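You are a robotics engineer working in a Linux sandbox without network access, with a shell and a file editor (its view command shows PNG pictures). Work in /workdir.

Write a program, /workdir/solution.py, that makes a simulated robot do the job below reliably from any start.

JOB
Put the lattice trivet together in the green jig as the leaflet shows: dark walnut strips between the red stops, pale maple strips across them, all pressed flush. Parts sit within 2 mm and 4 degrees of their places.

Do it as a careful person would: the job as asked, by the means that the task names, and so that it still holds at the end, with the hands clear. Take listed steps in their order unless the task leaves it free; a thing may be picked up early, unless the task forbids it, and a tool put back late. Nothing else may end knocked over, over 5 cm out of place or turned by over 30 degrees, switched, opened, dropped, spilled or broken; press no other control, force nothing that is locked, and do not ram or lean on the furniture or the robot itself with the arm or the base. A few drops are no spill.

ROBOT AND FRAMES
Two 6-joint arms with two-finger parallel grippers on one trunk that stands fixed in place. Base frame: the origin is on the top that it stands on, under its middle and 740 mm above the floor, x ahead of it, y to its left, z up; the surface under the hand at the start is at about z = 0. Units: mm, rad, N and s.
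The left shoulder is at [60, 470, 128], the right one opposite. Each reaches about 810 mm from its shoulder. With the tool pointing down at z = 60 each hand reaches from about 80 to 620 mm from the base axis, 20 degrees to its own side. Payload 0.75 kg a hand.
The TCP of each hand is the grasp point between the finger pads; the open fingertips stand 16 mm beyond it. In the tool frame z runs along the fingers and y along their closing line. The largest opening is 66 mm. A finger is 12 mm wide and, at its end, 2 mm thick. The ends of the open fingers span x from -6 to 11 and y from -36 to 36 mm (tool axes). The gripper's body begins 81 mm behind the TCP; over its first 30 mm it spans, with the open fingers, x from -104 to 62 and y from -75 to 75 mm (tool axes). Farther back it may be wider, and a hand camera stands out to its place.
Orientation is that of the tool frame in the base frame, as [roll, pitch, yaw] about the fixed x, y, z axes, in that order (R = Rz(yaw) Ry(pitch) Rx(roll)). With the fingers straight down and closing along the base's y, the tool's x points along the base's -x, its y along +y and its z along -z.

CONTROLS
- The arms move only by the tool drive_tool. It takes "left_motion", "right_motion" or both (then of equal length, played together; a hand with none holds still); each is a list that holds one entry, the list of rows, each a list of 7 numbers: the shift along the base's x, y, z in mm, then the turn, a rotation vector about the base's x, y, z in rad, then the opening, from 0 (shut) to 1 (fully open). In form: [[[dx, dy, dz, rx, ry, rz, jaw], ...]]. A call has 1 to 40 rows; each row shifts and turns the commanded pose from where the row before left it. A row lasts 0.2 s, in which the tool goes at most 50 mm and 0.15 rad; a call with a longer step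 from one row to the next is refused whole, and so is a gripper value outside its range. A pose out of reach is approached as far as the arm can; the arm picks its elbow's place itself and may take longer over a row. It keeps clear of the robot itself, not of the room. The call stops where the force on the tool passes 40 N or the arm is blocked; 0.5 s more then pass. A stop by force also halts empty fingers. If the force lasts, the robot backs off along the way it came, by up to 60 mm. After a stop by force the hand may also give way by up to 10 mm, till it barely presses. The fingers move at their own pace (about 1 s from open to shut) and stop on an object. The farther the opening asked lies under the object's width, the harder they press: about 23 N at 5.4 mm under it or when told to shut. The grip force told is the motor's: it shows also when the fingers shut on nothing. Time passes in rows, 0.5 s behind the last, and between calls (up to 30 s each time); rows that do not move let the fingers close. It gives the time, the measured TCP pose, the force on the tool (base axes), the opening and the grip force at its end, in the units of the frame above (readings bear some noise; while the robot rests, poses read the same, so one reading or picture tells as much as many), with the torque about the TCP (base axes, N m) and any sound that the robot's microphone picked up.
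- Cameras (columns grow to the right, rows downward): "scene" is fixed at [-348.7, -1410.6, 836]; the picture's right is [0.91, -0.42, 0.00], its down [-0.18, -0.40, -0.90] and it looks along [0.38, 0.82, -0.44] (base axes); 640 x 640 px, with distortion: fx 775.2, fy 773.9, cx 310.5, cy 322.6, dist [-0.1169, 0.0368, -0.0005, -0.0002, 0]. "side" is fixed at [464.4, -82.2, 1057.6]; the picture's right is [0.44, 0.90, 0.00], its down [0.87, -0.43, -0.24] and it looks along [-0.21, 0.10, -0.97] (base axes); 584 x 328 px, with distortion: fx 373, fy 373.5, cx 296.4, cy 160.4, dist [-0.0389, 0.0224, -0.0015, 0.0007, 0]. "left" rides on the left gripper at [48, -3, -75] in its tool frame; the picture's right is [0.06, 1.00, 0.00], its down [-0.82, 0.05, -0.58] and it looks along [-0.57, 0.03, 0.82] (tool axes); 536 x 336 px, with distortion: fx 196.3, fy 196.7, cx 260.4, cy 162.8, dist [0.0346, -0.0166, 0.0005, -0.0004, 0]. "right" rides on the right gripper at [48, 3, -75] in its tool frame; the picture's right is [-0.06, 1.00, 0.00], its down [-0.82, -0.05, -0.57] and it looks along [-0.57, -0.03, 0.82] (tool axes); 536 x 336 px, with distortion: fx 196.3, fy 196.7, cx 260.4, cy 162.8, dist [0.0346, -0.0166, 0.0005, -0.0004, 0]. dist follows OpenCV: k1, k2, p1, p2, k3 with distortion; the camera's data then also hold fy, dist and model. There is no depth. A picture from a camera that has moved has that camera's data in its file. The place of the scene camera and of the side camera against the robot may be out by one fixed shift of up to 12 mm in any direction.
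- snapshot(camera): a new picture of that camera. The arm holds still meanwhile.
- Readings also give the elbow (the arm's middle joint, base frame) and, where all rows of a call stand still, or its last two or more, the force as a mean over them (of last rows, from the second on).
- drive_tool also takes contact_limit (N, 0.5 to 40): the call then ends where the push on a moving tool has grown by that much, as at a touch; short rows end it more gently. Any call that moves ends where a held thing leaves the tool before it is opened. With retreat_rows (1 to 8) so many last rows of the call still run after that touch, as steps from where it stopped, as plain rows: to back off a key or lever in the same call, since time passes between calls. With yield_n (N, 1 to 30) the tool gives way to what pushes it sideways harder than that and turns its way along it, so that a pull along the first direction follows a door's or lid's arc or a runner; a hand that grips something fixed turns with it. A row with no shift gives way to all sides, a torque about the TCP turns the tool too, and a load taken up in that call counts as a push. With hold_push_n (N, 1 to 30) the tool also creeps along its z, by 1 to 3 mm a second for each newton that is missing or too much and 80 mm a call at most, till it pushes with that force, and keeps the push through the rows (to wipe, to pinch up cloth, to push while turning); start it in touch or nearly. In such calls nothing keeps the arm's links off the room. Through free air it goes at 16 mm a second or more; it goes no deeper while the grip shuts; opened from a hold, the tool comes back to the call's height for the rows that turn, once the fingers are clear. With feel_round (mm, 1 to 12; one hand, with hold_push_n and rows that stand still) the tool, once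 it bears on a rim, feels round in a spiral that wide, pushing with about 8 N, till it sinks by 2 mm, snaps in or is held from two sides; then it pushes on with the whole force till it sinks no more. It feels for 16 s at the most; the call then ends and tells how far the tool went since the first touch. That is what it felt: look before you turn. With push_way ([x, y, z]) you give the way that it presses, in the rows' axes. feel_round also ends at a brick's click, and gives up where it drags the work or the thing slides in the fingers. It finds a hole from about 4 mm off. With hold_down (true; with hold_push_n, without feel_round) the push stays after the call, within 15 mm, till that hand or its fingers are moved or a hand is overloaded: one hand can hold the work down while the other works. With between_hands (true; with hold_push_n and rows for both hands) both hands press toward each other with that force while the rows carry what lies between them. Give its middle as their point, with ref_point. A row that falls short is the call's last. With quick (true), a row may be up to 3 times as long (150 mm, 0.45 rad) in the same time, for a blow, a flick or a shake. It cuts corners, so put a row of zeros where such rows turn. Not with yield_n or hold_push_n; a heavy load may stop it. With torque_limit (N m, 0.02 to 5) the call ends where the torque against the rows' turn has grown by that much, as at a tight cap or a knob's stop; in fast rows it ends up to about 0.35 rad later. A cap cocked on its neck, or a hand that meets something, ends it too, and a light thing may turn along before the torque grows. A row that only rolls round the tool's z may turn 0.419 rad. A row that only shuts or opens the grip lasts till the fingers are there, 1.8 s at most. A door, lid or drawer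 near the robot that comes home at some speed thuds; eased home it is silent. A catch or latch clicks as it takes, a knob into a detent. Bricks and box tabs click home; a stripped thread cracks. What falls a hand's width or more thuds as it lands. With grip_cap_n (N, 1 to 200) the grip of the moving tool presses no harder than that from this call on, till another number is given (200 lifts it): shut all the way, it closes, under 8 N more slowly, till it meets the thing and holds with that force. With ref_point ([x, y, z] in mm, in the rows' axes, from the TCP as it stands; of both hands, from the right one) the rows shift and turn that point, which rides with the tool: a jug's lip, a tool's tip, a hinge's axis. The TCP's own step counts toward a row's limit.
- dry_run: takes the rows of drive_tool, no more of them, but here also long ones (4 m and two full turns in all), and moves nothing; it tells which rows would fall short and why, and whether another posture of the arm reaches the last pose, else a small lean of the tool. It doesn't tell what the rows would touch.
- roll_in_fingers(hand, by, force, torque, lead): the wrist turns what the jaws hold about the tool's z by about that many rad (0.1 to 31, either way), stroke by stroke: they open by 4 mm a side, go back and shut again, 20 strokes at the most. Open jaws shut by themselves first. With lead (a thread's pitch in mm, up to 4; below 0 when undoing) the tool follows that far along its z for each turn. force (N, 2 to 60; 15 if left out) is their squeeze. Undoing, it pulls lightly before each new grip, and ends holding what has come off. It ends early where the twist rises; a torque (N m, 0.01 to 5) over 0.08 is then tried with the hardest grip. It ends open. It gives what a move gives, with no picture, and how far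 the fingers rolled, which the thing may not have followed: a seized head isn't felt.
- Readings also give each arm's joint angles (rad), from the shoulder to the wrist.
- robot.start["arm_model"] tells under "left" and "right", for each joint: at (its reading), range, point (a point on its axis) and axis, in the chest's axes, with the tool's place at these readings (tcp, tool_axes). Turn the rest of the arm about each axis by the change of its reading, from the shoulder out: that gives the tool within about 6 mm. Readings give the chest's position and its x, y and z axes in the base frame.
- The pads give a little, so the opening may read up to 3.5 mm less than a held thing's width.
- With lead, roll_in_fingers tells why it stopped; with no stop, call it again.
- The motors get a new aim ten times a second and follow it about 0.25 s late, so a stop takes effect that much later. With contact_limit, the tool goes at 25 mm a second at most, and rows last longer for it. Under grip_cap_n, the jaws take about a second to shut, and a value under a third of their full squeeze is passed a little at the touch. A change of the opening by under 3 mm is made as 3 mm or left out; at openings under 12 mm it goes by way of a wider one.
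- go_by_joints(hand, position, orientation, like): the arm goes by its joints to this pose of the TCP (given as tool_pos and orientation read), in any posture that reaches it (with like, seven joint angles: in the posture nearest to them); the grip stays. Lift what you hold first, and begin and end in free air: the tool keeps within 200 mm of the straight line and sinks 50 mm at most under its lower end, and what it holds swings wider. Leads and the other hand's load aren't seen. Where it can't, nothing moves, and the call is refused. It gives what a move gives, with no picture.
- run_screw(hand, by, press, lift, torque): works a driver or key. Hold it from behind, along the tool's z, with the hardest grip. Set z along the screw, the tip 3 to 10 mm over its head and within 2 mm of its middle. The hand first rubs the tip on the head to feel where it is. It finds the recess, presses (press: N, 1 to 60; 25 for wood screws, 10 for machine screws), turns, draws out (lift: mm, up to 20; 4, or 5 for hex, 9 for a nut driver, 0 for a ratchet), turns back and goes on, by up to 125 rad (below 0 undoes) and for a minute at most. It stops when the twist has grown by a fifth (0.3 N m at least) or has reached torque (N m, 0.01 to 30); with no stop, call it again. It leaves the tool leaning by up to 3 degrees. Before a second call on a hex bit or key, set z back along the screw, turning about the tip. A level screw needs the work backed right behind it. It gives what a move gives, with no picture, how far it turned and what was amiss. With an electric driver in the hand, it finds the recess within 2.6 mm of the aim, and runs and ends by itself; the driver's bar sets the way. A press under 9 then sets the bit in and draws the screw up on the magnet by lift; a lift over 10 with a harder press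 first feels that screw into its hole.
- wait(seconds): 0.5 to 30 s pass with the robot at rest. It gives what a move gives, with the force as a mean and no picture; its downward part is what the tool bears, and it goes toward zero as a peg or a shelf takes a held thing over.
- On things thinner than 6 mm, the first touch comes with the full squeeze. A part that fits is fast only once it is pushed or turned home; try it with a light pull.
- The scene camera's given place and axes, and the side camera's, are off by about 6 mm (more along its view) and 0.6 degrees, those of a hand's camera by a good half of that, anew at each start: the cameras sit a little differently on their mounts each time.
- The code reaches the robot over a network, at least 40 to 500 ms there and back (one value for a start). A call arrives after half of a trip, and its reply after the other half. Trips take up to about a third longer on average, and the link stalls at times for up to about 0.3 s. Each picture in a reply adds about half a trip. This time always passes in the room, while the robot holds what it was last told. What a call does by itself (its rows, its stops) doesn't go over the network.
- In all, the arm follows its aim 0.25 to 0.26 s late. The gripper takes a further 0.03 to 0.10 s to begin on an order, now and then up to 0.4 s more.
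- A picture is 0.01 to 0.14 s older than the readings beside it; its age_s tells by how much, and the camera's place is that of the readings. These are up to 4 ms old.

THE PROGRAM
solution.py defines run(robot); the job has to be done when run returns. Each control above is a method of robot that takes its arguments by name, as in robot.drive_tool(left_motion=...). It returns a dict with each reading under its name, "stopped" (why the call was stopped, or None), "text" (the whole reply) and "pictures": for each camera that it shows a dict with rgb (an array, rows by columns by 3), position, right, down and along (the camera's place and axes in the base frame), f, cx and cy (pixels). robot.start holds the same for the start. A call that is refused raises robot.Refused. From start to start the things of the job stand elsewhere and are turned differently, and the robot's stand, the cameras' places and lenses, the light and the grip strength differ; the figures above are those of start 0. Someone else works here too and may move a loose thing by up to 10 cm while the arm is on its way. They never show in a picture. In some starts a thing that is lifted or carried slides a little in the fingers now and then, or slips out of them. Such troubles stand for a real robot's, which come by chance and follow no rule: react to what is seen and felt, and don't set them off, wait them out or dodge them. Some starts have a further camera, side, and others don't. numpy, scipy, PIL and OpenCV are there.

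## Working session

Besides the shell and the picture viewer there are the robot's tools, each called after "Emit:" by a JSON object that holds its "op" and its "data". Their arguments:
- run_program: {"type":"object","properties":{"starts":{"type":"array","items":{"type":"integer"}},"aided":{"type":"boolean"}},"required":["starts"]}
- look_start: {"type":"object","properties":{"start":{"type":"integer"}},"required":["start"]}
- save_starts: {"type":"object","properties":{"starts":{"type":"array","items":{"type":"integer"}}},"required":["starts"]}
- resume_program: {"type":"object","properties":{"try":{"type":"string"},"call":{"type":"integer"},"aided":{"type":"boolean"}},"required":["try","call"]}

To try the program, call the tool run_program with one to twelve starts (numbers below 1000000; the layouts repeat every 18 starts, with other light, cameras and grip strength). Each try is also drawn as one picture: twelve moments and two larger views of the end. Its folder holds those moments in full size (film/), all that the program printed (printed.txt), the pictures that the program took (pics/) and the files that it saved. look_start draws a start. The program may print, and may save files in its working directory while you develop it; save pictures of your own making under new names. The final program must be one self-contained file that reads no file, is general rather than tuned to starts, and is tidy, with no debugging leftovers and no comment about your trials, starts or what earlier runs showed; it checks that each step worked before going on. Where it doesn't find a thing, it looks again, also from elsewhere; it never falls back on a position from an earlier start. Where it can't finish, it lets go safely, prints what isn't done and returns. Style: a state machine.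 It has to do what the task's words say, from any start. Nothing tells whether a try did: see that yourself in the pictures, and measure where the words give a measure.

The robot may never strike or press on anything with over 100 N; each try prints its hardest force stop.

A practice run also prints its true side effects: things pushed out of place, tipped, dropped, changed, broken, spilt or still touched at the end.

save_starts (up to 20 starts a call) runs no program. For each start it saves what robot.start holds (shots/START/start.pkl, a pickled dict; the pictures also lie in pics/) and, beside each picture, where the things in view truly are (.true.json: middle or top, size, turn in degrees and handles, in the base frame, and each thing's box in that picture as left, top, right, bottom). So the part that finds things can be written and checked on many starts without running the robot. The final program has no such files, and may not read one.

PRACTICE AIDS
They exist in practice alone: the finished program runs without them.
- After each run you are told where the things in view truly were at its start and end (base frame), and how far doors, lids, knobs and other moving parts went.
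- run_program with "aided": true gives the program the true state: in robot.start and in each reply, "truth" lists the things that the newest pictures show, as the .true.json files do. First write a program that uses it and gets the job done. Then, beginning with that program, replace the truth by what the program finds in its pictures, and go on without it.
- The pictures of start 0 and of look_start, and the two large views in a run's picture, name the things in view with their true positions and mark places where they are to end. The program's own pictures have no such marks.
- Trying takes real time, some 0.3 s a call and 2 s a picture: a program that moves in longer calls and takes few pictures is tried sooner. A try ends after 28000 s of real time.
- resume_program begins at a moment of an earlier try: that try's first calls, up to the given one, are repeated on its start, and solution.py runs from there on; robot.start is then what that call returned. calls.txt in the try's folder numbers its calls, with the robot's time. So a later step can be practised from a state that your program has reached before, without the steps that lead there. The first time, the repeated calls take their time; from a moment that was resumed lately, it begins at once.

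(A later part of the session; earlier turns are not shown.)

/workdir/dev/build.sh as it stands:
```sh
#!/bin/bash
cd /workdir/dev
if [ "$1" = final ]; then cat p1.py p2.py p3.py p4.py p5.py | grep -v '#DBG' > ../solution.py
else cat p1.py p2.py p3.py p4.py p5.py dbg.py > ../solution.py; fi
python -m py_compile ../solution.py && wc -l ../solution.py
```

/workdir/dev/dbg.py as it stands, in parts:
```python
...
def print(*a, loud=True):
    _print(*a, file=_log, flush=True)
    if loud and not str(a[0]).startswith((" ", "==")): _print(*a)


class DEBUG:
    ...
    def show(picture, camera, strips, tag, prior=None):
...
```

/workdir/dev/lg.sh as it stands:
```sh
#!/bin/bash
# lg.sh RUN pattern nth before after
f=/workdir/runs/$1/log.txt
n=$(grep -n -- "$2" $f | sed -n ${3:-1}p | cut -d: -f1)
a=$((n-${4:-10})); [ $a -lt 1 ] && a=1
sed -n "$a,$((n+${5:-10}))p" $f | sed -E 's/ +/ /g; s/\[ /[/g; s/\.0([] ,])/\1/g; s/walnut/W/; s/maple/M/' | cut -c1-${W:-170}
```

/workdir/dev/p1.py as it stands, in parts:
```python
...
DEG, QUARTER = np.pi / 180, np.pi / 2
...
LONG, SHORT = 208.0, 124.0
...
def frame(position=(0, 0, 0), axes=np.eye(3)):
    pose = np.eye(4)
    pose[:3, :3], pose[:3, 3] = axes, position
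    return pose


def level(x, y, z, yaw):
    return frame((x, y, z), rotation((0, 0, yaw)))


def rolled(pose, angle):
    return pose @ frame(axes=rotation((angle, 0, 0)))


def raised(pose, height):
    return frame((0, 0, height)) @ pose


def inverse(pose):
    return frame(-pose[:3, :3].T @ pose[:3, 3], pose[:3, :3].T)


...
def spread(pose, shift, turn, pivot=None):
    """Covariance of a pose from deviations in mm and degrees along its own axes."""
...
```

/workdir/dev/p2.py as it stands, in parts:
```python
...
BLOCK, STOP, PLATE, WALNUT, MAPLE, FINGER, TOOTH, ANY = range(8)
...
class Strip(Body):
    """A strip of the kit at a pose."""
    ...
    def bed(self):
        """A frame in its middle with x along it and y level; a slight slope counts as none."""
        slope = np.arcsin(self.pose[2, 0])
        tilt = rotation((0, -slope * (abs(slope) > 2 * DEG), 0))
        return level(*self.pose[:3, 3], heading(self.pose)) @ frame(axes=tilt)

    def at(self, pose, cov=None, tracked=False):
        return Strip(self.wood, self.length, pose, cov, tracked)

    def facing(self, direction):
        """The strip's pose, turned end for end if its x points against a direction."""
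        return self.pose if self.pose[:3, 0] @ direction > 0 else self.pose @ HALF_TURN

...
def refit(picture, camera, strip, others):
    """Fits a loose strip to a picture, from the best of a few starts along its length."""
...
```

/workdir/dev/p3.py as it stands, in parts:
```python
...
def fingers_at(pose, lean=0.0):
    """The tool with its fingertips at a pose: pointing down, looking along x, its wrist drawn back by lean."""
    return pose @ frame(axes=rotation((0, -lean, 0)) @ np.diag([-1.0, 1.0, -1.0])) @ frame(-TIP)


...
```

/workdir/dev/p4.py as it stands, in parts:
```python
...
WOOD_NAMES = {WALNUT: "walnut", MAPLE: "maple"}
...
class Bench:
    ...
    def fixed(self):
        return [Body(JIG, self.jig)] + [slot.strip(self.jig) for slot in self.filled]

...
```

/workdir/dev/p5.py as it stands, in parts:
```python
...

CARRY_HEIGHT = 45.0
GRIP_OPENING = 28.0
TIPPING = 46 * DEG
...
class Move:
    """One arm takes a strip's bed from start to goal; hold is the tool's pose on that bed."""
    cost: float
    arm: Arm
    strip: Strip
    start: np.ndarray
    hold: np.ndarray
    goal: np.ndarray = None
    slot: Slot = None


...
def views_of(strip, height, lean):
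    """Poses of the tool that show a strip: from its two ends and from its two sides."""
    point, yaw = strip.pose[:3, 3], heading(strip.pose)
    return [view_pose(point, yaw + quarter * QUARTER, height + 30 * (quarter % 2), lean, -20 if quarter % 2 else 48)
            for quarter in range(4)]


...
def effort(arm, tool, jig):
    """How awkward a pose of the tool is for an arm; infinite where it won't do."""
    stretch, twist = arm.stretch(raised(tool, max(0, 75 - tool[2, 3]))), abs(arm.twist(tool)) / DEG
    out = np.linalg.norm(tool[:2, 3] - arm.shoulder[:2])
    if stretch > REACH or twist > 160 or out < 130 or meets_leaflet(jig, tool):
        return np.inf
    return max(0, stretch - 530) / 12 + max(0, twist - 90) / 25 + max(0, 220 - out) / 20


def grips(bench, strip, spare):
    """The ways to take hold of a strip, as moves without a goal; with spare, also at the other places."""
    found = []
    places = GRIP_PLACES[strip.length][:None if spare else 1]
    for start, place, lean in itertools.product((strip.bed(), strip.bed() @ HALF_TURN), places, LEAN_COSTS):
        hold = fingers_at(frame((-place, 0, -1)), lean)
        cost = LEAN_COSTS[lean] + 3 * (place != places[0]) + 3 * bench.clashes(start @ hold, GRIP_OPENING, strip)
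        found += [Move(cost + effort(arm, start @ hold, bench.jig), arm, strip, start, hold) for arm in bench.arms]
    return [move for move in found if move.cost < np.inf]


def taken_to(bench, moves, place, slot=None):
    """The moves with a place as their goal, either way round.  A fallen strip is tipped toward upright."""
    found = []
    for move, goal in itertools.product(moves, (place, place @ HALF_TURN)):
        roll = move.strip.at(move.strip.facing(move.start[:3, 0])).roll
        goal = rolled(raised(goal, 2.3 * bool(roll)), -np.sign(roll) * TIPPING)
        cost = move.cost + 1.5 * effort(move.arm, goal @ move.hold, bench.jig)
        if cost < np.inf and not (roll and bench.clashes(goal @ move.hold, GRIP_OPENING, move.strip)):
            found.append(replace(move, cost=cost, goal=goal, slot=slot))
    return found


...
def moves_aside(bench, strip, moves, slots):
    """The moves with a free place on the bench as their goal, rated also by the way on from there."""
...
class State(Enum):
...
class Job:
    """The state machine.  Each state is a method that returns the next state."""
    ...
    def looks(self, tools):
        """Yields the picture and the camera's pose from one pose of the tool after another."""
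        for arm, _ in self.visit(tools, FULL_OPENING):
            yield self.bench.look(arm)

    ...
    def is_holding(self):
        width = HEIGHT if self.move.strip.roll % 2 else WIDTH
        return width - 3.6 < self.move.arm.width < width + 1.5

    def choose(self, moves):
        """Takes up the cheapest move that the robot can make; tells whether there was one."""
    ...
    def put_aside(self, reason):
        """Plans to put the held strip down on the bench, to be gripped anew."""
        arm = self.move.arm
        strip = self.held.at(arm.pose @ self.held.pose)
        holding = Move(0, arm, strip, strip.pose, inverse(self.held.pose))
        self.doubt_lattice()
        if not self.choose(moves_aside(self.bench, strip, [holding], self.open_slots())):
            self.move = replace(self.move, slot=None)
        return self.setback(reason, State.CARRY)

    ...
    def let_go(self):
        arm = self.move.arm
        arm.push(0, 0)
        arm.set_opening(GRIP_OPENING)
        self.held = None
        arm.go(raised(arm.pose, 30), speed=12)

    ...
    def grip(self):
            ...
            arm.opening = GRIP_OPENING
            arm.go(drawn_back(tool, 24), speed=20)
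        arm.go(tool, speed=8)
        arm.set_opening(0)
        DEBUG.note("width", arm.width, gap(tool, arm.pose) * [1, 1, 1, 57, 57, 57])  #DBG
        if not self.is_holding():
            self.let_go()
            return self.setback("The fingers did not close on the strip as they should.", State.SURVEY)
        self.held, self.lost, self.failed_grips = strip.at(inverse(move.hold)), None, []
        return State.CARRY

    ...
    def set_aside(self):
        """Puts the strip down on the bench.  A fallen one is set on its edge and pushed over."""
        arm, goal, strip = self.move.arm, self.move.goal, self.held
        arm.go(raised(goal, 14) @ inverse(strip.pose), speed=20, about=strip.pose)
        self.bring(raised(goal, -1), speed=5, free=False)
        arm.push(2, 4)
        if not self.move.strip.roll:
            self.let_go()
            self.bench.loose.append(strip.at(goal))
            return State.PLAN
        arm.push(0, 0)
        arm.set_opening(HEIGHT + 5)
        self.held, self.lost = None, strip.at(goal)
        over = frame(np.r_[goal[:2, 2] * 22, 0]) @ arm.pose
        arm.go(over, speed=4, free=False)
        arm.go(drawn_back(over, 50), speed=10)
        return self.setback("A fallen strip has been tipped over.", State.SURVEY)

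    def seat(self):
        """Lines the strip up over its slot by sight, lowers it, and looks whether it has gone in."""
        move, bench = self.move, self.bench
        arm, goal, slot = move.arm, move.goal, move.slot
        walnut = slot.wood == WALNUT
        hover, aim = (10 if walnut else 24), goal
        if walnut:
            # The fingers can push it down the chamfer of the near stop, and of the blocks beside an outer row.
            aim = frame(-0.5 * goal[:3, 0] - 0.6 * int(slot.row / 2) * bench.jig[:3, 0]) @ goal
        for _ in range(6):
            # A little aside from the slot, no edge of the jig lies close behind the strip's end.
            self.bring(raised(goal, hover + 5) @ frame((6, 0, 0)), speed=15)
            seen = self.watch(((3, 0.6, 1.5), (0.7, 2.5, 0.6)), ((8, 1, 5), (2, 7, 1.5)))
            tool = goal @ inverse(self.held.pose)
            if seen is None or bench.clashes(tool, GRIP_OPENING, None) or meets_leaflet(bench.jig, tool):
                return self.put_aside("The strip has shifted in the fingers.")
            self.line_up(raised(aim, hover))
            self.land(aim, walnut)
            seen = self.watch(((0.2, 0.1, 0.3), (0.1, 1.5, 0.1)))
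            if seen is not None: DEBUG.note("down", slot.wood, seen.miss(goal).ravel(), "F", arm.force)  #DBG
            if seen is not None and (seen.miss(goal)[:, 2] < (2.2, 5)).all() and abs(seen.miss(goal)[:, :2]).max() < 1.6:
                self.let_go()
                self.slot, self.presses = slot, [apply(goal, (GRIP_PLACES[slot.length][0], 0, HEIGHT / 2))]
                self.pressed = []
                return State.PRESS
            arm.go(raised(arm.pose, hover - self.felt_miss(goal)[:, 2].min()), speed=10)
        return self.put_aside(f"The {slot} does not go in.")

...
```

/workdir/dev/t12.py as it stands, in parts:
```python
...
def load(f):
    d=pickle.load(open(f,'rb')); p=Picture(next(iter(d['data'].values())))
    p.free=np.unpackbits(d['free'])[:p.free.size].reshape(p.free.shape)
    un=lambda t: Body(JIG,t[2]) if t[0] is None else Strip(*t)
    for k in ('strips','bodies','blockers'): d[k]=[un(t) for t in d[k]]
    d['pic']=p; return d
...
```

```bash
cd /workdir; echo "--- 36"; dev/lg.sh 015_start36 "no longer" 1 7 8;  for k in 1 2; do echo "--- 37 $k"; dev/lg.sh 015_start37 "no longer" $k 6 8; done; echo; dev/lg.sh 015_start37 "No strip" 1 8 3
```

```text
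--- 36
 move right 1 long W strip in row +1 [206.9 -21.3 9. ] 89.9 [408.9 -21.8 21. ] 89.9 [-62.9 0. 15.8] roll 0
== GRIP t=213.4 pic=29
 look 30 right [(386, 0.99), (45, 1.0), (38, 0.81)] err [0.3 0.2 -0. -0. 0.1 -0. ]
 grip W 208 [209.2 -17.9 8.7] 89.9 sup 0.82 198 [1, 1] truth 208 [213, -17, 9] -90 tilt 0 [0, 18]
 grip [209.2 -17.9 8.7] [0.4 36.4 -73. 0.2 -0.3 0.2]
 look 31 right [(129, 0.99), (18, 0.72)] err [0.7 -0.9 0.5 0. 0.2 0.1]
 grip W 208 [206.8 -21.3 7.4] 90 sup 0.22 198 [0, 0] truth 208 [172, 26, 9] -90 tilt 0 [0, 18]
The strip no longer lies as it did.
== SURVEY t=220.6 pic=31
 look 32 right [(546, 0.98), (50, 0.98), (57, 0.99)] err [-0.3 -0.9 -0.4 0. -0.1 -0.1]
 spot W 208 [169.2 25.3 7.6] -90 sup 0.98 190 [1, 1] truth 208 [172, 26, 9] -90 tilt 0 [0, 18]
== PLAN t=223.5 pic=32
 move right 1 long W strip in row +1 [169.2 25.3 7.6] 90 [408.9 -21.8 21. ] 89.9 [-62.9 0. 15.8] roll 0
== GRIP t=223.5 pic=32
 look 33 right [(215, 0.99), (44, 0.86), (24, 0.77)] err [0.7 -1. 1.1 -0.1 0.4 0.1]
 grip W 208 [168.7 24.8 8.9] 90.1 sup 0.98 198 [1, 1] truth 208 [172, 26, 9] -90 tilt 0 [0, 18]
--- 37 1
 spot M 208 [375.6 -48.1 37.6] 0.5 sup 0.96 176 [1, 1] truth 208 [371, -62, 21] 0 tilt 0 [12, 30]
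== PLAN t=490.7 pic=68
 move right 3.5 long M strip in row +1 [375.6 -48.1 37.6] 0.5 [372.8 18.8 21. ] -0.1 [-65.8 0. 15.5] roll 0
== GRIP t=499.7 pic=68
 look 69 right [(337, 1.0), (61, 0.97), (46, 0.62), (36, 1.0), (42, 0.85), (51, 1.0), (62, 1.0), (62, 1.0)] err [0.3 -0.3 -0.3 0. -0.1 -0.2]
 grip M 208 [377.8 -46.1 37.7] 0.9 sup 0.35 176 [0, 0] truth 208 [371, -62, 21] 0 tilt 0 [12, 30]
The strip no longer lies as it did.
== SURVEY t=503.6 pic=69
 look 70 right [(441, 0.97), (82, 0.84), (46, 0.82), (61, 0.91), (63, 0.95), (45, 1.0), (68, 1.0), (68, 1.0)] err [-0.6 0.1 0.6 0. -0.1 0.1]
 look 71 right [(287, 0.97), (53, 0.83), (56, 0.66), (51, 0.98), (32, 0.97), (29, 0.93), (70, 1.0), (70, 1.0)] err [0.4 1.8 1.5 -0.2 0. 0.1]
 spot W 124 [272. -383.9 9.2] 5 sup 0.72 134 [1, 1] truth 124 [287, -20, 21] -90 tilt 0 [12, 30]
 look 72 right [(436, 0.97), (60, 0.82), (41, 0.85), (82, 0.95), (45, 0.98), (65, 0.87), (106, 1.0), (68, 1.0)] err [1.2 0.7 1.2 -0.2 0.1 0. ]
 spot M 208 [383.3 -163.4 33.2] -11.3 sup 0.93 101 [1, 1] truth 124 [427, -186, 9] -11 tilt 0 [0, 18]
== PLAN t=530.9 pic=72
 move right 3.5 long M strip in row +1 [383.3 -163.4 33.2] -11.3 [372.8 18.8 21. ] -0.1 [-65.8 0. 15.5] roll 0
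--- 37 2
 spot M 208 [383.3 -163.4 33.2] -11.3 sup 0.93 101 [1, 1] truth 124 [427, -186, 9] -11 tilt 0 [0, 18]
== PLAN t=530.9 pic=72
 move right 3.5 long M strip in row +1 [383.3 -163.4 33.2] -11.3 [372.8 18.8 21. ] -0.1 [-65.8 0. 15.5] roll 0
== GRIP t=530.9 pic=72
 look 73 right [(272, 0.97), (75, 0.93), (80, 0.94), (62, 1.0), (37, 0.94), (26, 0.98), (31, 1.0)] err [0.5 0.2 -0.4 0.1 -0.4 -0.2]
 grip M 208 [378.2 -165.9 32.9] -14 sup 0.27 176 [0, 0] truth 124 [427, -186, 9] -11 tilt 0 [0, 18]
The strip no longer lies as it did.
== SURVEY t=544.9 pic=73
 look 74 right [(331, 0.98), (81, 0.96), (75, 0.87), (65, 0.96), (23, 1.0), (30, 1.0)] err [0. 1.1 0.9 0. -0.2 -0.1]
 spot M 124 [428.3 -188.9 9.3] -11.5 sup 1 108 [1, 1] truth 124 [427, -186, 9] -11 tilt 0 [0, 18]
 look 75 right [(472, 0.98), (73, 0.94), (148, 0.89), (86, 0.89), (40, 1.0), (45, 1.0), (46, 1.0)] err [0.6 0.4 0.1 -0. 0.2 -0. ]
 spot M 208 [233.2 -166.1 8.7] -10 sup 1 176 [1, 1] truth 208 [231, -164, 9] -10 tilt 0 [0, 18]
 spot M 124 [428.6 -188.8 7.5] -11.3 sup 1 108 [1, 1] truth 124 [427, -186, 9] -11 tilt 0 [0, 18]
== PLAN t=556.3 pic=75
 move right 3.5 long M strip in row +1 [233.2 -166.1 8.7] -10 [372.8 18.8 21. ] -0.1 [-65.8 0. 15.5] roll 0

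 over [0.4 0.5 -0.5]
 pressed [0.8 1.2 1. ] F [-0.1 -1.8 12.6]
 pressed [0.8 1.3 0.8] F [5.9 5.3 21.2]
== CHECK t=441.4 pic=60
 look 61 right [(274, 0.97), (83, 0.73), (36, 0.94), (49, 0.91), (42, 0.92), (49, 0.98), (59, 0.99), (108, 1.0)] err [-0.3 0.3 0.7 -0.1 -0. 0. ]
 slot4+0 M 208 [372.8 -23.3 20.2] -0.1 sup 1 108 [1, 1] truth 208 [371, -20, 21] 0 tilt 0 [12, 30]
 check long M strip in row +0 [0. -0.1 -1.7 0. -0.1 0. ]
== PLAN t=443.4 pic=61
No strip for the next slot is in sight and in reach.
== SURVEY t=443.4 pic=61
 look 62 right [(306, 0.99), (58, 0.78), (40, 0.9), (21, 1.0), (26, 1.0)] err [1.1 -0.1 1.2 0.2 0.1 0. ]
 spot M 124 [428.9 -190.5 9.3] -11.4 sup 1 108 [1, 1] truth 124 [427, -186, 9] -11 tilt 0 [0, 18]
```

```bash
cd /workdir; cat runs/01[45]*/log.txt | grep '^   width' | sed 's/\[/ /; s/\]//' | awk '{print $2,$3,$4,$5}' | python -c "
import sys,numpy as np
a=np.loadtxt(sys.stdin); a=a[a[:,0]<15]; print(len(a)); print(np.percentile(a,[0,5,50,95,100],axis=0).round(1))"
cat runs/01[45]*/log.txt | grep -A4 '== SEAT' | grep inhand | sed 's/\[/ /; s/\]//' | awk '{print $2,$3,$4,$5,$6,$7}' | python -c "
import sys,numpy as np
np.set_printoptions(suppress=True)
a=np.loadtxt(sys.stdin); print(len(a)); print(np.percentile(a,[0,5,50,95,100],axis=0).round(1))"
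cp dev/p?.py dev/old/
python - <<'E'
import re
p='/workdir/dev/p5.py'; s=open(p).read()
def rep(a,b,n=1):
    global s
    assert s.count(a)>=1,a
    s=s.replace(a,b)
rep("CARRY_HEIGHT = 45.0","CARRY_HEIGHT = 60.0")
rep("max(0, 75 - tool[2, 3]))), abs","max(0, 85 - tool[2, 3]))), abs")
rep('''    """One arm takes a strip's bed from start to goal; hold is the tool's pose on that bed."""''',
'''    """One arm takes a strip's bed from start to goal.

    hold is the tool's pose on that bed, roll the quarter turns by which the strip lies rolled on it.
    """''')
rep('''    hold: np.ndarray
    goal''','''    hold: np.ndarray
    roll: int
    goal''')
rep('''        hold = fingers_at(frame((-place, 0, -1)), lean)
''','''        hold, roll = fingers_at(frame((-place, 0, 0)), lean), strip.at(strip.facing(start[:3, 0])).roll
''')
rep("found += [Move(cost + effort(arm, start @ hold, bench.jig), arm, strip, start, hold) for arm in bench.arms]",
"for arm in bench.arms:\n            found.append(Move(cost + effort(arm, start @ hold, bench.jig), arm, strip, start, hold, roll))")
rep('''        roll = move.strip.at(move.strip.facing(move.start[:3, 0])).roll
        goal = rolled(raised(goal, 2.3 * bool(roll)), -np.sign(roll) * TIPPING)
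''','''        goal = rolled(raised(goal, 2.3 * bool(move.roll)), -np.sign(move.roll) * TIPPING)
''')
rep("not (roll and bench.clashes","not (move.roll and bench.clashes")
rep("HEIGHT if self.move.strip.roll % 2","HEIGHT if self.move.roll % 2")
rep("holding = Move(0, arm, strip, strip.pose, inverse(self.held.pose))","holding = Move(0, arm, strip, strip.bed(), inverse(self.held.pose), self.move.roll)")
rep("if not self.move.strip.roll:\n            self.let_go()","if not self.move.roll:\n            self.let_go()")
rep('''        self.held, self.lost, self.failed_grips = strip.at(inverse(move.hold)), None, []
''','''        self.held = strip.at(inverse(raised(move.hold, arm.pose[2, 3] - tool[2, 3])))
        self.lost, self.failed_grips = None, []
''')
rep("tool = goal @ inverse(self.held.pose)\n            if seen","tool = raised(goal, 3) @ inverse(self.held.pose)\n            if seen")
open(p,'w').write(s)
E
cat >> dev/dbg.py <<'E'


TIPTEST = False
if TIPTEST:
    T = dict(todo=[(MAPLE, LONG), (WALNUT, SHORT), (MAPLE, SHORT), (WALNUT, LONG)], strip=None, n=0)
    Job.is_holding = lambda self: 10.4 < self.move.arm.width < 19.5
    def plan(self):
        bench = self.bench
        if T["strip"] is None or T["n"] == 4:
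            if not T["todo"]: return State.FINISH
            kind = T["todo"].pop(0)
            T.update(strip=min((s for s in bench.loose if s.kind == kind), key=lambda s: abs(s.pose[1, 3] - bench.jig[1, 3])), n=0)
        strip = T["strip"]
        moves = [replace(m, roll=-1 if m.start[:3, 0] @ strip.pose[:3, 0] > 0 else 1) for m in grips(bench, strip, True)]
        if not self.choose(moves_aside(bench, strip, moves, [])): print("no move"); T["n"] = 4; return State.PLAN
        T["n"] += 1; self.setbacks = []
        return State.GRIP
    Job.plan = plan
    _survey = Job.survey
    def survey(self):
        if T["strip"] is None: return _survey(self)
        bench, old, move = self.bench, T["strip"], self.move
        direction = move.goal[:3, 0] * np.sign(move.start[:3, 0] @ old.pose[:3, 0])
        for k, (picture, camera) in enumerate(itertools.chain(itertools.islice(self.looks(views_of(self.lost, 230, -15 * DEG)), 1), itertools.islice(self.looks(views_of(self.lost, 130, -10 * DEG)), 2))):
            truth = DEBUG.reply["truth"]
            t = min((t for t in truth if "strip" in t["name"]), key=lambda t: np.linalg.norm(t["centre"] - move.goal[:3, 3]))
            j = next((t for t in truth if "jig" in t["name"]), None)
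            if k == 0:
                ok = (round(t["tilt"] / 90) - old.roll) % 2
                print("TIP", WOOD_NAMES[old.wood], old.length, "from roll", old.roll, "ok", ok, t, inverse(move.goal) @ np.r_[t["centre"], 1], j and j.get("centre"), bench.jig[:3, 3])
                pose = level(*t["centre"], t["yaw"] * DEG)
                if j and "centre" in j: pose[:2, 3] += bench.jig[:2, 3] - j["centre"][:2]
                strip = old.at(rolled(old.at(pose).facing(direction), (old.roll + ok) * QUARTER))
            fitted = refit(picture, camera, strip.at(strip.pose, spread(strip.bed(), (5, 4, 1), (1, 1, 2))), bench.fixed() + bench.loose)
            DEBUG.show(picture, camera, [fitted], "tip")
            if fitted.support > 0.6: strip = strip.at(rolled(fitted.bed(), strip.roll * QUARTER))
        T["strip"] = strip; bench.loose.append(strip); self.lost = None
        return State.PLAN
    Job.survey = survey
    Strip.is_borne_out = lambda self: self.support > (0.4 if T["strip"] else 0.8) and self.shown > 40
E
sed -i 's/^TIPTEST = False/TIPTEST = True/' dev/dbg.py; dev/build.sh; python -c "
import json;print([t for t in json.load(open('/workdir/shots/0/pics/000_right.true.json')) ][:3])" | cut -c1-900
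```

```text
86
[[ 0.  -3.4 -1.7 -1.2]
 [12.9 -1.7 -1.1 -0.6]
 [13.2 -0.1 -0.   0.8]
 [13.3  1.2  1.5  2.1]
 [13.4  2.   2.3  4.4]]
76
[[-8.8 -1.  -5.1 -1.3 -2.1 -0.9]
 [-1.5 -0.5 -2.3 -1.  -0.9 -0.4]
 [ 0.2 -0.1 -0.6 -0.2 -0.2  0.1]
 [ 1.8  0.3  6.   0.6  2.2  0.5]
 [ 3.2  1.3  9.   1.1  5.1  0.7]]
1718 ../solution.py
['time_s', 'things']
```

```bash
cd /workdir; python -c "
import json
for t in json.load(open('/workdir/shots/0/pics/000_right.true.json'))['things']:
    if 'strip' not in t['name']: print(t)" | cut -c1-500
sed -i 's/hold, roll = fingers_at(frame((-place, 0, 0)), lean), strip.at(strip.facing(start\[:3, 0\])).roll/roll = strip.at(strip.facing(start[:3, 0])).roll\n        hold = fingers_at(frame((-place, 0, 0 if roll else -GRIP_DEPTH)), lean)/; s/^GRIP_OPENING = 28.0/GRIP_OPENING, GRIP_DEPTH = 28.0, 3.0/' dev/p5.py; grep -n "GRIP_DEPTH" dev/p5.py
```

```text
{'name': 'leaflet', 'centre': [616.0, 21.0, 133.0], 'size': [420.0, 193.0, 265.0], 'yaw': -86.0, 'tilt': 0, 'foot_top_z': [0.0, 265.0], 'box': [200, 181, 501, 350]}
{'name': 'buffing cloth', 'centre': [390.0, 515.0, 21.0], 'corners': [[326.0, 577.0, 28.0], [355.0, 395.0, 10.0], [457.0, 490.0, 19.0], [413.0, 589.0, 1.0]], 'top_z': 59.0, 'own_corners': [[401.0, 512.0, 1.0], [413.0, 589.0, 1.0], [316.0, 529.0, 1.0], [355.0, 395.0, 10.0]], 'lies_open': 0.19}
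6:GRIP_OPENING, GRIP_DEPTH = 28.0, 3.0
71:        hold = fingers_at(frame((-place, 0, 0 if roll else -GRIP_DEPTH)), lean)
```

```bash
cd /workdir; dev/build.sh
```

```text
1719 ../solution.py
```

Emit:
{"op": "run_program", "data": {"starts": [36,41], "aided": true}}

```text
start 36: the program ran to its end; ended at 243 s after 177 calls; force stops 0; side effects: none; picture: runs/016_start36/film.png
truly, at the start (base frame, mm): long walnut strip middle [330.0, 139.0, 9.0], turned 0.0 degrees; long walnut strip middle [330.0, 232.0, 9.0], turned 5.0 degrees; long walnut strip middle [351.0, 292.0, 9.0], turned -1.0 degrees; short walnut strip middle [324.0, 174.0, 9.0], turned -3.0 degrees; short walnut strip middle [354.0, 354.0, 9.0], turned -9.0 degrees; long maple strip middle [328.0, -174.0, 9.0], turned 1.0 degrees; long maple strip middle [368.0, -265.0, 9.0], turned 5.0 degrees; long maple strip middle [314.0, -329.0, 9.0], turned 2.0 degrees; short maple strip middle [250.0, -223.0, 9.0], turned -180.0 degrees; short maple strip middle [253.0, -429.0, 9.0], turned 129.0 degrees; leaflet middle [616.0, 21.0, 133.0], turned -86.0 degrees; buffing cloth middle [390.0, 515.0, 21.0], its own corners [[401.0, 512.0, 1.0], [413.0, 589.0, 1.0], [316.0, 529.0, 1.0], [355.0, 395.0, 10.0]], 19% lying open
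truly, at the end (base frame, mm): long walnut strip middle [330.0, 139.0, 9.0], turned 0.0 degrees; long walnut strip middle [330.0, 232.0, 9.0], turned 5.0 degrees; long walnut strip middle [351.0, 292.0, 9.0], turned -1.0 degrees; short walnut strip middle [222.0, -23.0, 7.0], turned -88.0 degrees; short walnut strip middle [354.0, 354.0, 9.0], turned -9.0 degrees; long maple strip middle [403.0, -170.0, 9.0], turned 2.0 degrees; long maple strip middle [368.0, -265.0, 9.0], turned 5.0 degrees; long maple strip middle [314.0, -329.0, 9.0], turned 2.0 degrees; short maple strip middle [250.0, -223.0, 9.0], turned -180.0 degrees; short maple strip middle [253.0, -429.0, 9.0], turned 129.0 degrees; buffing cloth middle [390.0, 515.0, 21.0], its own corners [[401.0, 512.0, 1.0], [413.0, 589.0, 1.0], [316.0, 529.0, 1.0], [355.0, 395.0, 10.0]], 19% lying open; tread board middle [246.0, -736.0, 9.0], turned 0.0 degrees
The fingers did not close on the strip as they should.
TIP maple 208.0 from roll 0 ok 0 {'name': 'long walnut strip', 'centre': [330.0, 139.0, 9.0], 'size': [208.0, 14.0, 18.0], 'yaw': 0.0, 'tilt': 0, 'foot_top_z': [0.0, 18.0]} [160.2 -86.9  86.7   1. ] None [367.  -21.2  12. ]
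The strip no longer lies as it did.
TIP maple 208.0 from roll 0 ok 0 {'name': 'long walnut strip', 'centre': [330.0, 139.0, 9.0], 'size': [208.0, 14.0, 18.0], 'yaw': 0.0, 'tilt': 0, 'foot_top_z': [0.0, 18.0]} [-160.2   83.6  -89.9    1. ] None [367.  -21.2  12. ]
The strip no longer lies as it did.
TIP maple 208.0 from roll 0 ok 0 {'name': 'short maple strip', 'centre': [250.0, -223.0, 9.0], 'size': [124.0, 14.0, 18.0], 'yaw': -180.0, 'tilt': 0, 'foot_top_z': [0.0, 18.0]} [202.   59.5  58.3   1. ] None [367.  -21.2  12. ]
The fingers did not close on the strip as they should.
TIP maple 208.0 from roll 0 ok 0 {'name': 'long walnut strip', 'centre': [330.0, 139.0, 9.0], 'size': [208.0, 14.0, 18.0], 'yaw': 0.0, 'tilt': 0, 'foot_top_z': [0.0, 18.0]} [160.2 -86.9  86.7   1. ] None [367.  -21.2  12. ]
A fallen strip has been tipped over.
TIP walnut 124.0 from roll 0 ok 1 {'name': 'short walnut strip', 'centre': [211.0, -15.0, 7.0], 'size': [124.0, 14.0, 18.0], 'yaw': -90.0, 'tilt': 90, 'foot_top_z': [0.0, 14.0]} [-6.  -0.3 -5.8  1. ] None [367.  -21.2  12. ]
SET_ASIDE: the arm fell short of its aim
RECOVER: the arm fell short of its aim
RECOVER: the arm fell short of its aim
RECOVER: the arm fell short of its aim
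RECOVER: the arm fell short of its aim
RECOVER: the arm fell short of its aim
RECOVER: the arm fell short of its aim
RECOVER: the arm fell short of its aim
RECOVER: the arm fell short of its aim
RECOVER: the arm fell short of its aim
RECOVER: the arm fell short of its aim
Not done: the long walnut strip in row +0.
Not done: the long walnut strip in row -1.
Not done: the long walnut strip in row +1.
Not done: the short walnut strip in row -2.
Not done: the short walnut strip in row +2.
Not done: the long maple strip in row +0.
Not done: the long maple strip in row -1.
Not done: the long maple strip in row +1.
Not done: the short maple strip in row -2.
Not done: the short maple strip in row +2.

start 41: the program ran to its end; ended at 531 s after 386 calls; force stops 0; side effects: none; picture: runs/016_start41/film.png
truly, at the start (base frame, mm): long walnut strip middle [384.0, 206.0, 9.0], turned 177.0 degrees; long walnut strip middle [360.0, 293.0, 9.0], turned 1.0 degrees; long walnut strip middle [428.0, 348.0, 9.0], turned 0.0 degrees; short walnut strip middle [334.0, 257.0, 9.0], turned -4.0 degrees; short walnut strip middle [433.0, 434.0, 9.0], turned 10.0 degrees; long maple strip middle [367.0, -134.0, 9.0], turned 0.0 degrees; long maple strip middle [381.0, -220.0, 9.0], turned -4.0 degrees; long maple strip middle [348.0, -301.0, 9.0], turned -4.0 degrees; short maple strip middle [457.0, -181.0, 9.0], turned 0.0 degrees; short maple strip middle [363.0, -406.0, 9.0], turned -24.0 degrees; leaflet middle [627.0, 73.0, 133.0], turned -91.0 degrees; buffing cloth middle [390.0, 565.0, 21.0], its own corners [[401.0, 562.0, 1.0], [413.0, 639.0, 1.0], [317.0, 579.0, 1.0], [355.0, 445.0, 10.0]], 19% lying open
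truly, at the end (base frame, mm): long walnut strip middle [310.0, 196.0, 7.0], turned -180.0 degrees; long walnut strip middle [360.0, 293.0, 9.0], turned 1.0 degrees; long walnut strip middle [428.0, 348.0, 9.0], turned 0.0 degrees; short walnut strip middle [187.0, -37.0, 9.0], turned -89.0 degrees; short walnut strip middle [433.0, 434.0, 9.0], turned 10.0 degrees; long maple strip middle [219.0, -32.0, 7.0], turned 90.0 degrees; long maple strip middle [381.0, -220.0, 9.0], turned -4.0 degrees; long maple strip middle [348.0, -301.0, 9.0], turned -4.0 degrees; short maple strip middle [370.0, -136.0, 7.0], turned -2.0 degrees; short maple strip middle [363.0, -406.0, 9.0], turned -24.0 degrees; buffing cloth middle [390.0, 565.0, 21.0], its own corners [[401.0, 562.0, 1.0], [413.0, 639.0, 1.0], [317.0, 579.0, 1.0], [355.0, 445.0, 10.0]], 19% lying open; tread board middle [246.0, -686.0, 9.0], turned -1.0 degrees; leg board middle [301.0, -855.0, 60.0], turned -92.0 degrees
 'foot_top_z': [0.0, 18.0]} [-3.3  1.9 -5.3  1. ] None [378.9  29.7  12. ]
A fallen strip has been tipped over.
SURVEY: the arm fell short of its aim
TIP walnut 124.0 from roll 2 ok 0 {'name': 'short walnut strip', 'centre': [187.0, -37.0, 9.0], 'size': [124.0, 14.0, 18.0], 'yaw': -89.0, 'tilt': 0, 'foot_top_z': [0.0, 18.0]} [-6.7 -4.  -7.4  1. ] None [378.9  29.7  12. ]
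A fallen strip has been tipped over.
TIP maple 124.0 from roll 0 ok 1 {'name': 'short maple strip', 'centre': [370.0, -136.0, 7.0], 'size': [124.0, 14.0, 18.0], 'yaw': -2.0, 'tilt': 90, 'foot_top_z': [0.0, 14.0]} [-8.9 -7.1  1.1  1. ] None [378.9  29.7  12. ]
The strip no longer lies as it did.
TIP maple 124.0 from roll 1 ok 0 {'name': 'short maple strip', 'centre': [370.0, -136.0, 7.0], 'size': [124.0, 14.0, 18.0], 'yaw': -2.0, 'tilt': 90, 'foot_top_z': [0.0, 14.0]} [-8.9 -7.1  1.1  1. ] None [378.9  29.7  12. ]
The strip no longer lies as it did.
TIP maple 124.0 from roll 1 ok 0 {'name': 'short maple strip', 'centre': [370.0, -136.0, 7.0], 'size': [124.0, 14.0, 18.0], 'yaw': -2.0, 'tilt': 90, 'foot_top_z': [0.0, 14.0]} [-8.9 -7.1  1.1  1. ] None [378.9  29.7  12. ]
The strip no longer lies as it did.
TIP maple 124.0 from roll 1 ok 0 {'name': 'short maple strip', 'centre': [370.0, -136.0, 7.0], 'size': [124.0, 14.0, 18.0], 'yaw': -2.0, 'tilt': 90, 'foot_top_z': [0.0, 14.0]} [-8.9 -7.1  1.1  1. ] None [378.9  29.7  12. ]
A fallen strip has been tipped over.
TIP walnut 208.0 from roll 0 ok 1 {'name': 'long walnut strip', 'centre': [312.0, 191.0, 7.0], 'size': [208.0, 14.0, 18.0], 'yaw': 180.0, 'tilt': 90, 'foot_top_z': [0.0, 14.0]} [-6.9 -2.2 -3.9  1. ] None [378.9  29.7  12. ]
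A fallen strip has been tipped over.
TIP walnut 208.0 from roll 1 ok 0 {'name': 'long walnut strip', 'centre': [311.0, 194.0, 7.0], 'size': [208.0, 14.0, 18.0], 'yaw': -180.0, 'tilt': 90, 'foot_top_z': [0.0, 14.0]} [-7.9 -0.1 -6.1  1. ] None [378.9  29.7  12. ]
A fallen strip has been tipped over.
TIP walnut 208.0 from roll 1 ok 0 {'name': 'long walnut strip', 'centre': [310.0, 196.0, 7.0], 'size': [208.0, 14.0, 18.0], 'yaw': -180.0, 'tilt': 90, 'foot_top_z': [0.0, 14.0]} [-8.9  1.3 -7.5  1. ] None [378.9  29.7  12. ]
A fallen strip has been tipped over.
TIP walnut 208.0 from roll 1 ok 0 {'name': 'long walnut strip', 'centre': [310.0, 196.0, 7.0], 'size': [208.0, 14.0, 18.0], 'yaw': -180.0, 'tilt': 90, 'foot_top_z': [0.0, 14.0]} [-8.9  1.3 -7.5  1. ] None [378.9  29.7  12. ]
All ten strips lie flush in their places.
```

```bash
cd /workdir; dev/lg.sh 016_start36 "did not close" 1 10 0; echo; dev/lg.sh 016_start36 "fell short" 1 14 10; echo; grep -n "^TIP\|fell short\|did not\|no longer\|  move " runs/016_start41/log.txt | sed -E "s/\{.*'tilt': ([0-9]+).*\}/tilt \1/; s/ +/ /g" | cut -c1-170; tail -5 runs/016_start36/calls.txt | cut -c1-250
```

```text
== PLAN t=64.8 pic=13
 move right 57 None [324.5 -175.5 6.6] 1.1 [207. -21. 11.3] 89.9 [-60. 0. 13.5] roll 0
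== GRIP t=67.9 pic=13
 look 14 right [(391, 0.98)] err [1.4 0. -1.8 0.2 -0.1 -0.1]
 grip M 208 [324.4 -175. 7.3] 1 sup 1 176 [1, 1] truth 208 [328, -174, 9] 1 tilt 0 [0, 18]
 grip [324.4 -175. 7.3] [20.6 2.6 -75.4 0.2 -0.3 0.4]
 look 15 right [(174, 0.99)] err [1.5 1.1 -0.4 -0.1 -0.2 -0.2]
 grip M 208 [329.3 -172.4 7.7] 1.4 sup 0.5 176 [0, 0] truth 208 [403, -170, 9] 2 tilt 0 [0, 18]
 grip [329.3 -172.4 7.7] [3.6 1.8 -23.7 0.4 0. 0.6]
 width 0 [-0.5 -0.5 0.7 -0.2 -0.2 -0.3]
The fingers did not close on the strip as they should.

 move left 57 None [207.9 -16.5 6.3] -90.3 [207. -21. 11.3] -90.1 [-18. 0. 16.5] roll 1
== GRIP t=198.9 pic=36
 look 37 left [(512, 0.98)] err [0.4 1.5 -1.2 -0.3 -0.1 0.1]
 grip W 124 [207.4 -16.7 5.5] -90.4 sup 0.86 141 [1, 1] truth 124 [211, -15, 7] -90 tilt 90 [0, 14]
 grip [207.4 -16.7 5.5] [-15.3 -17.7 -81. 0.1 -0.2 -1.2]
 look 38 left [(223, 0.99)] err [1. 2.4 -0.5 -0.5 -0.1 -0. ]
 grip W 124 [207.5 -16.2 5.9] -90.6 sup 0.8 131 [1, 1] truth 124 [211, -15, 7] -90 tilt 90 [0, 14]
 grip [207.5 -16.2 5.9] [-8.5 -1.4 -17.7 -1. -0.2 -0.8]
 look 39 left [(213, 0.99)] err [1. 2.5 -0.3 -0.5 0. -0.1]
 grip W 124 [207.1 -16.1 7.3] -90.6 sup 0.72 147 [1, 0] truth 124 [211, -15, 7] -90 tilt 90 [0, 14]
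 grip [207.1 -16.1 7.3] [-0.1 1.3 -22.7 -0. -0.4 0.2]
 width 16.8 [-0.4 1.7 0.4 0.1 -0.4 0.2]
== CARRY t=211.1 pic=39
== SET_ASIDE t=214.4 pic=39
SET_ASIDE: the arm fell short of its aim
== RECOVER t=227.3 pic=39
 RECOVER left 23 [178. -12.7 31.4] [-0.6 -6.6 -4.3]
RECOVER: the arm fell short of its aim
== RECOVER t=229.1 pic=39
 RECOVER left 28 [177.7 -12.8 33.3] [-0.8 -8.7 -2.3]
RECOVER: the arm fell short of its aim
== RECOVER t=230 pic=39
 RECOVER left 28 [177.9 -12.8 33.6] [-0.5 -6.7 -3.9]
RECOVER: the arm fell short of its aim
== RECOVER t=230.8 pic=39

33: move right 57.0 None [ 375.5 -134.5 7.6] 0.1 [218.9 -30.3 11.3] 90.0 [-60. 0. 13.5] roll 0
47:TIP maple 208.0 from roll 0 ok 1 tilt 90 [-1.7 -3.2 -2.9 1. ] None [378.9 29.7 12. ]
54: move right 57.0 None [227.2 -31.8 5.1] 89.8 [218.9 -30.3 11.3] 90.0 [-60. 0. 16.5] roll 1
58:The strip no longer lies as it did.
61:TIP maple 208.0 from roll 1 ok 0 tilt 90 [-1.7 -3.2 -2.9 1. ] None [378.9 29.7 12. ]
68: move right 57.0 None [227.2 -31.9 5. ] 89.7 [218.9 -30.3 11.3] 90.0 [-60. 0. 16.5] roll 1
72:The strip no longer lies as it did.
75:TIP maple 208.0 from roll 1 ok 0 tilt 90 [-1.7 -3.2 -2.9 1. ] None [378.9 29.7 12. ]
82: move right 57.0 None [227.3 -31.9 5.2] 89.7 [218.9 -30.3 11.3] 90.0 [-60. 0. 16.5] roll 1
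86:The strip no longer lies as it did.
89:TIP maple 208.0 from roll 1 ok 0 tilt 90 [-1.7 -3.2 -2.9 1. ] None [378.9 29.7 12. ]
97: move left 57.0 None [342.1 257.5 8. ] -3.9 [178.9 29.7 11.3] -90.0 [-18. 0. 13.5] roll 0
111:TIP walnut 124.0 from roll 0 ok 0 tilt 0 [-3.3 1.9 -5.3 1. ] None [378.9 29.7 12. ]
118: move left 57.0 None [192.7 33.2 7.2] -89.6 [178.9 -30.3 11.3] -90.0 [-18. 0. 13.5] roll 0
131:TIP walnut 124.0 from roll 0 ok 1 tilt 90 [ 1.7 24.8 -31.8 1. ] None [378.9 29.7 12. ]
139: move left 81.3 None [219. -32. 7.] -90.0 [178.9 29.7 11.3] -90.0 [-18. 0. 16.5] roll 1
152:The strip no longer lies as it did.
155:TIP walnut 124.0 from roll 1 ok 1 tilt 0 [-3.3 1.9 -5.3 1. ] None [378.9 29.7 12. ]
162: move right 57.0 None [193.7 32.7 7.6] 90.9 [178.9 -30.3 11.3] 90.0 [-18. 0. 16.5] roll 2
175:SURVEY: the arm fell short of its aim
180:TIP walnut 124.0 from roll 2 ok 0 tilt 0 [-6.7 -4. -7.4 1. ] None [378.9 29.7 12. ]
187: move right 58.0 None [ 463.9 -181. 8.5] -0.1 [ 378.9 -130.3 11.3] -0.0 [-20.9 0. 13.8] roll 0
201:TIP maple 124.0 from roll 0 ok 1 tilt 90 [-8.9 -7.1 1.1 1. ] None [378.9 29.7 12. ]
208: move right 57.0 None [ 378.2 -136.2 5.7] -2.0 [ 378.9 -130.3 11.3] -0.0 [-18. 0. 16.5] roll 1
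212:The strip no longer lies as it did.
215:TIP maple 124.0 from roll 1 ok 0 tilt 90 [-8.9 -7.1 1.1 1. ] None [378.9 29.7 12. ]
222: move right 57.0 None [ 378.2 -136.1 5.6] -2.1 [ 378.9 -130.3 11.3] -0.0 [-18. 0. 16.5] roll 1
226:The strip no longer lies as it did.
229:TIP maple 124.0 from roll 1 ok 0 tilt 90 [-8.9 -7.1 1.1 1. ] None [378.9 29.7 12. ]
236: move right 57.0 None [ 378.2 -136. 5.5] -2.1 [ 378.9 -130.3 11.3] -0.0 [-18. 0. 16.5] roll 1
240:The strip no longer lies as it did.
243:TIP maple 124.0 from roll 1 ok 0 tilt 90 [-8.9 -7.1 1.1 1. ] None [378.9 29.7 12. ]
250: move left 57.0 None [392.2 206.6 8.2] -2.7 [318.9 189.7 11.3] -0.0 [-60. 0. 13.5] roll 0
264:TIP walnut 208.0 from roll 0 ok 1 tilt 90 [-6.9 -2.2 -3.9 1. ] None [378.9 29.7 12. ]
271: move left 57.0 None [320.7 190.9 4.9] -0.4 [318.9 189.7 11.3] -0.0 [-60. 0. 16.5] roll 1
285:TIP walnut 208.0 from roll 1 ok 0 tilt 90 [-7.9 -0.1 -6.1 1. ] None [378.9 29.7 12. ]
292: move left 57.0 None [319.4 193.7 5.3] 0.4 [318.9 189.7 11.3] -0.0 [-60. 0. 16.5] roll 1
306:TIP walnut 208.0 from roll 1 ok 0 tilt 90 [-8.9 1.3 -7.5 1. ] None [378.9 29.7 12. ]
313: move left 57.0 None [318.3 195.6 5.2] 0.1 [318.9 189.7 11.3] -0.0 [-60. 0. 16.5] roll 1
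327:TIP walnut 208.0 from roll 1 ok 0 tilt 90 [-8.9 1.3 -7.5 1. ] None [378.9 29.7 12. ]
173 235.2 s drive_tool
174 236.0 s drive_tool
175 236.9 s drive_tool
176 237.0 s dry_run
177 242.7 s drive_tool
```

View /workdir/runs/016_start36/film.png

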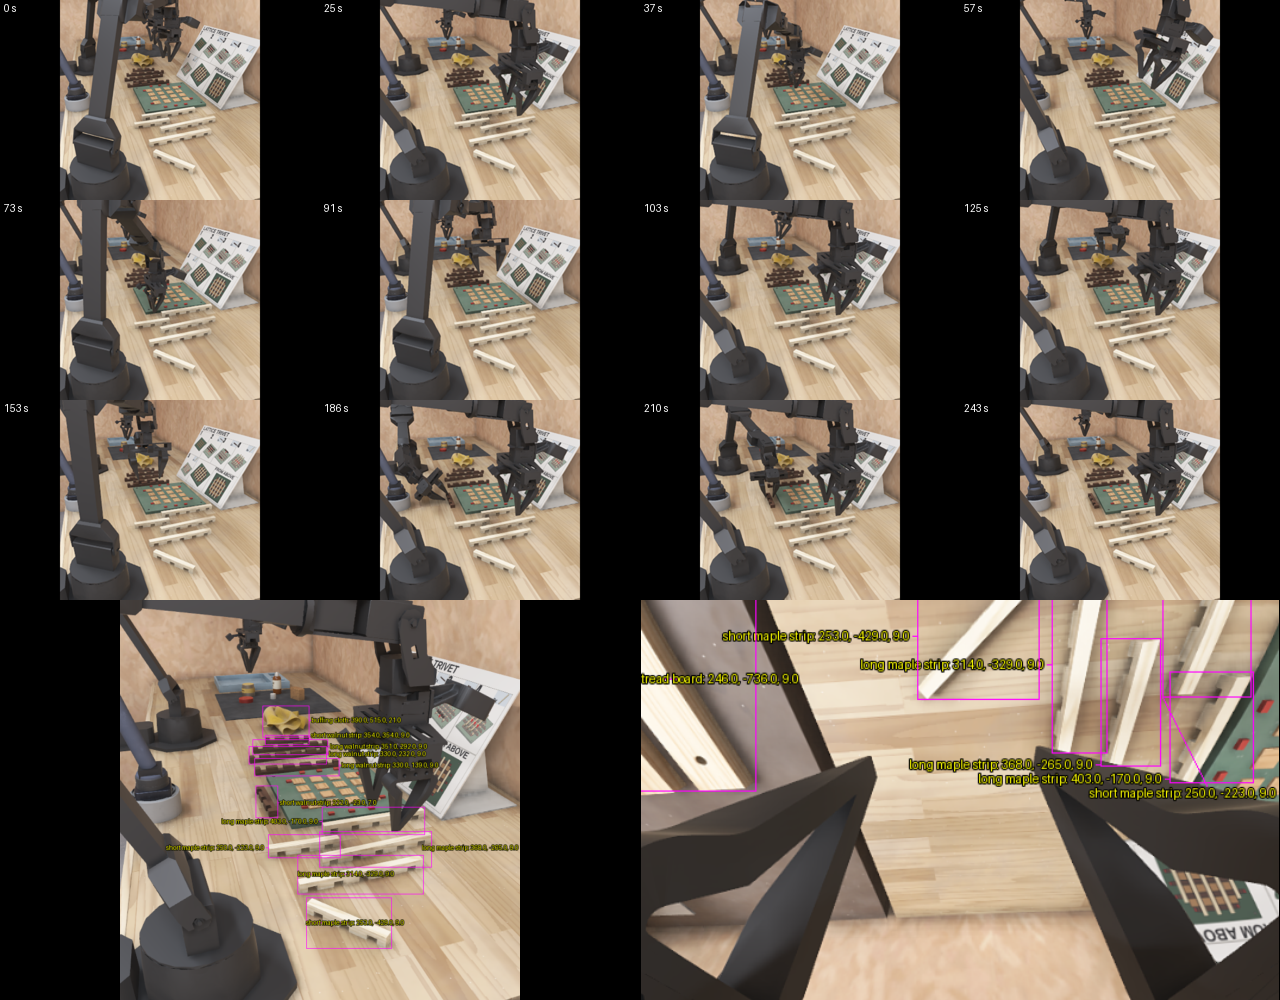

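```bash
cd /workdir; grep -h "dry:" runs/016_*/log.txt | cut -c1-220 | head -8; grep -n "21[0-9]\.\|22[0-9]\." runs/016_start36/calls.txt | tr '\n' ';'; echo; sed -n 44,60p runs/016_start41/log.txt | cut -c1-150 | grep -v TIP; ls runs/016_start41 | grep jpg | tr '\n' ' '
```

```text
   dry: left hand would fall short: row 31 (row 31: the arm would meet the robot's body; short by 5.0 mm and 0.07 rad; no clear posture reaches the last pose from here; it does with the tool turned by [0.0, 0
   dry: left hand would fall short: row 28 (row 28: the arm would meet the robot's body; short by 5.0 mm and 0.07 rad; no clear posture reaches the last pose from here; it does with the tool turned by [0.0, 0
154:154 210.0 s drive_tool;155:155 211.1 s drive_tool;156:156 213.3 s drive_tool;157:157 214.4 s drive_tool;158:158 218.4 s drive_tool;159:159 220.3 s drive_tool;160:160 221.4 s drive_tool;161:161 222.4 s drive_tool;162:162 223.8 s drive_tool;163:163 225.8 s drive_tool;164:164 227.3 s drive_tool;165:165 228.2 s drive_tool;166:166 229.1 s drive_tool;
A fallen strip has been tipped over.
== SURVEY t=94.4 pic=15
      look 16 right [(630, 0.97)] err [-2.2  0.4 -1.8 -0.4  0.1 -0.1]
       tip maple 208.0 [226.9 -31.8   5.8] 89.7 sup 1.0 198 [0, 0] truth 208.0 [219.0, -32.0, 7.0] 90.0 tilt 90 [0.0, 14.0]
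      look 17 right [(557, 0.97)] err [-0.7 -0.2 -1.9 -0.3  0.  -0.2]
       tip maple 208.0 [226.8 -31.4   4.8] 89.7 sup 1.0 198 [0, 0] truth 208.0 [219.0, -32.0, 7.0] 90.0 tilt 90 [0.0, 14.0]
      look 18 right [(150, 1.0)] err [-0.3 -2.2 -2.  -0.9  0.2 -0.2]
       tip maple 208.0 [227.2 -31.8   5.1] 89.8 sup 1.0 198 [0, 0] truth 208.0 [219.0, -32.0, 7.0] 90.0 tilt 90 [0.0, 14.0]
== PLAN t=105.4 pic=18
   move right 57.0 None [227.2 -31.8   5.1] 89.8 [218.9 -30.3  11.3] 90.0 [-60.    0.   16.5] roll 1
== GRIP t=105.4 pic=18
      look 19 right [(509, 0.96)] err [ 0.2  0.  -1.5 -0.3  0.2 -0.3]
       grip maple 208.0 [227.  -31.3   5.3] 89.6 sup 1.0 198 [0, 0] truth 208.0 [219.0, -32.0, 7.0] 90.0 tilt 90 [0.0, 14.0]
The strip no longer lies as it did.
== SURVEY t=110.8 pic=19
      look 20 right [(669, 0.98)] err [-2.   0.6 -1.5 -0.4  0.1 -0.1]
v009spot.jpg v010spot.jpg v011spot.jpg v012spot.jpg v013spot.jpg v014grip.jpg v015grip.jpg v016tip.jpg v017tip.jpg v018tip.jpg v019grip.jpg v020tip.jpg v021tip.jpg v022tip.jpg v023grip.jpg v024tip.jpg v025tip.jpg v026tip.jpg v027grip.jpg v028tip.jpg v029tip.jpg v030tip.jpg v031grip.jpg v032grip.jpg v033tip.jpg v034tip.jpg v035tip.jpg v036grip.jpg v037grip.jpg v038tip.jpg v039tip.jpg v040tip.jpg v041grip.jpg v042grip.jpg v043grip.jpg v044grip.jpg v045tip.jpg v046tip.jpg v047tip.jpg v048grip.jpg v049grip.jpg v050tip.jpg v051tip.jpg v052tip.jpg v053grip.jpg v054grip.jpg v055tip.jpg v056tip.jpg v057tip.jpg v058grip.jpg v059tip.jpg v060tip.jpg v061tip.jpg v062grip.jpg v063tip.jpg v064tip.jpg v065tip.jpg v066grip.jpg v067tip.jpg v068tip.jpg v069tip.jpg v070grip.jpg v071grip.jpg v072tip.jpg v073tip.jpg v074tip.jpg v075grip.jpg v076grip.jpg v077tip.jpg v078tip.jpg v079tip.jpg v080grip.jpg v081grip.jpg v082tip.jpg v083tip.jpg v084tip.jpg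 v085grip.jpg v086grip.jpg v087tip.jpg v088tip.jpg v089tip.jpg 
```

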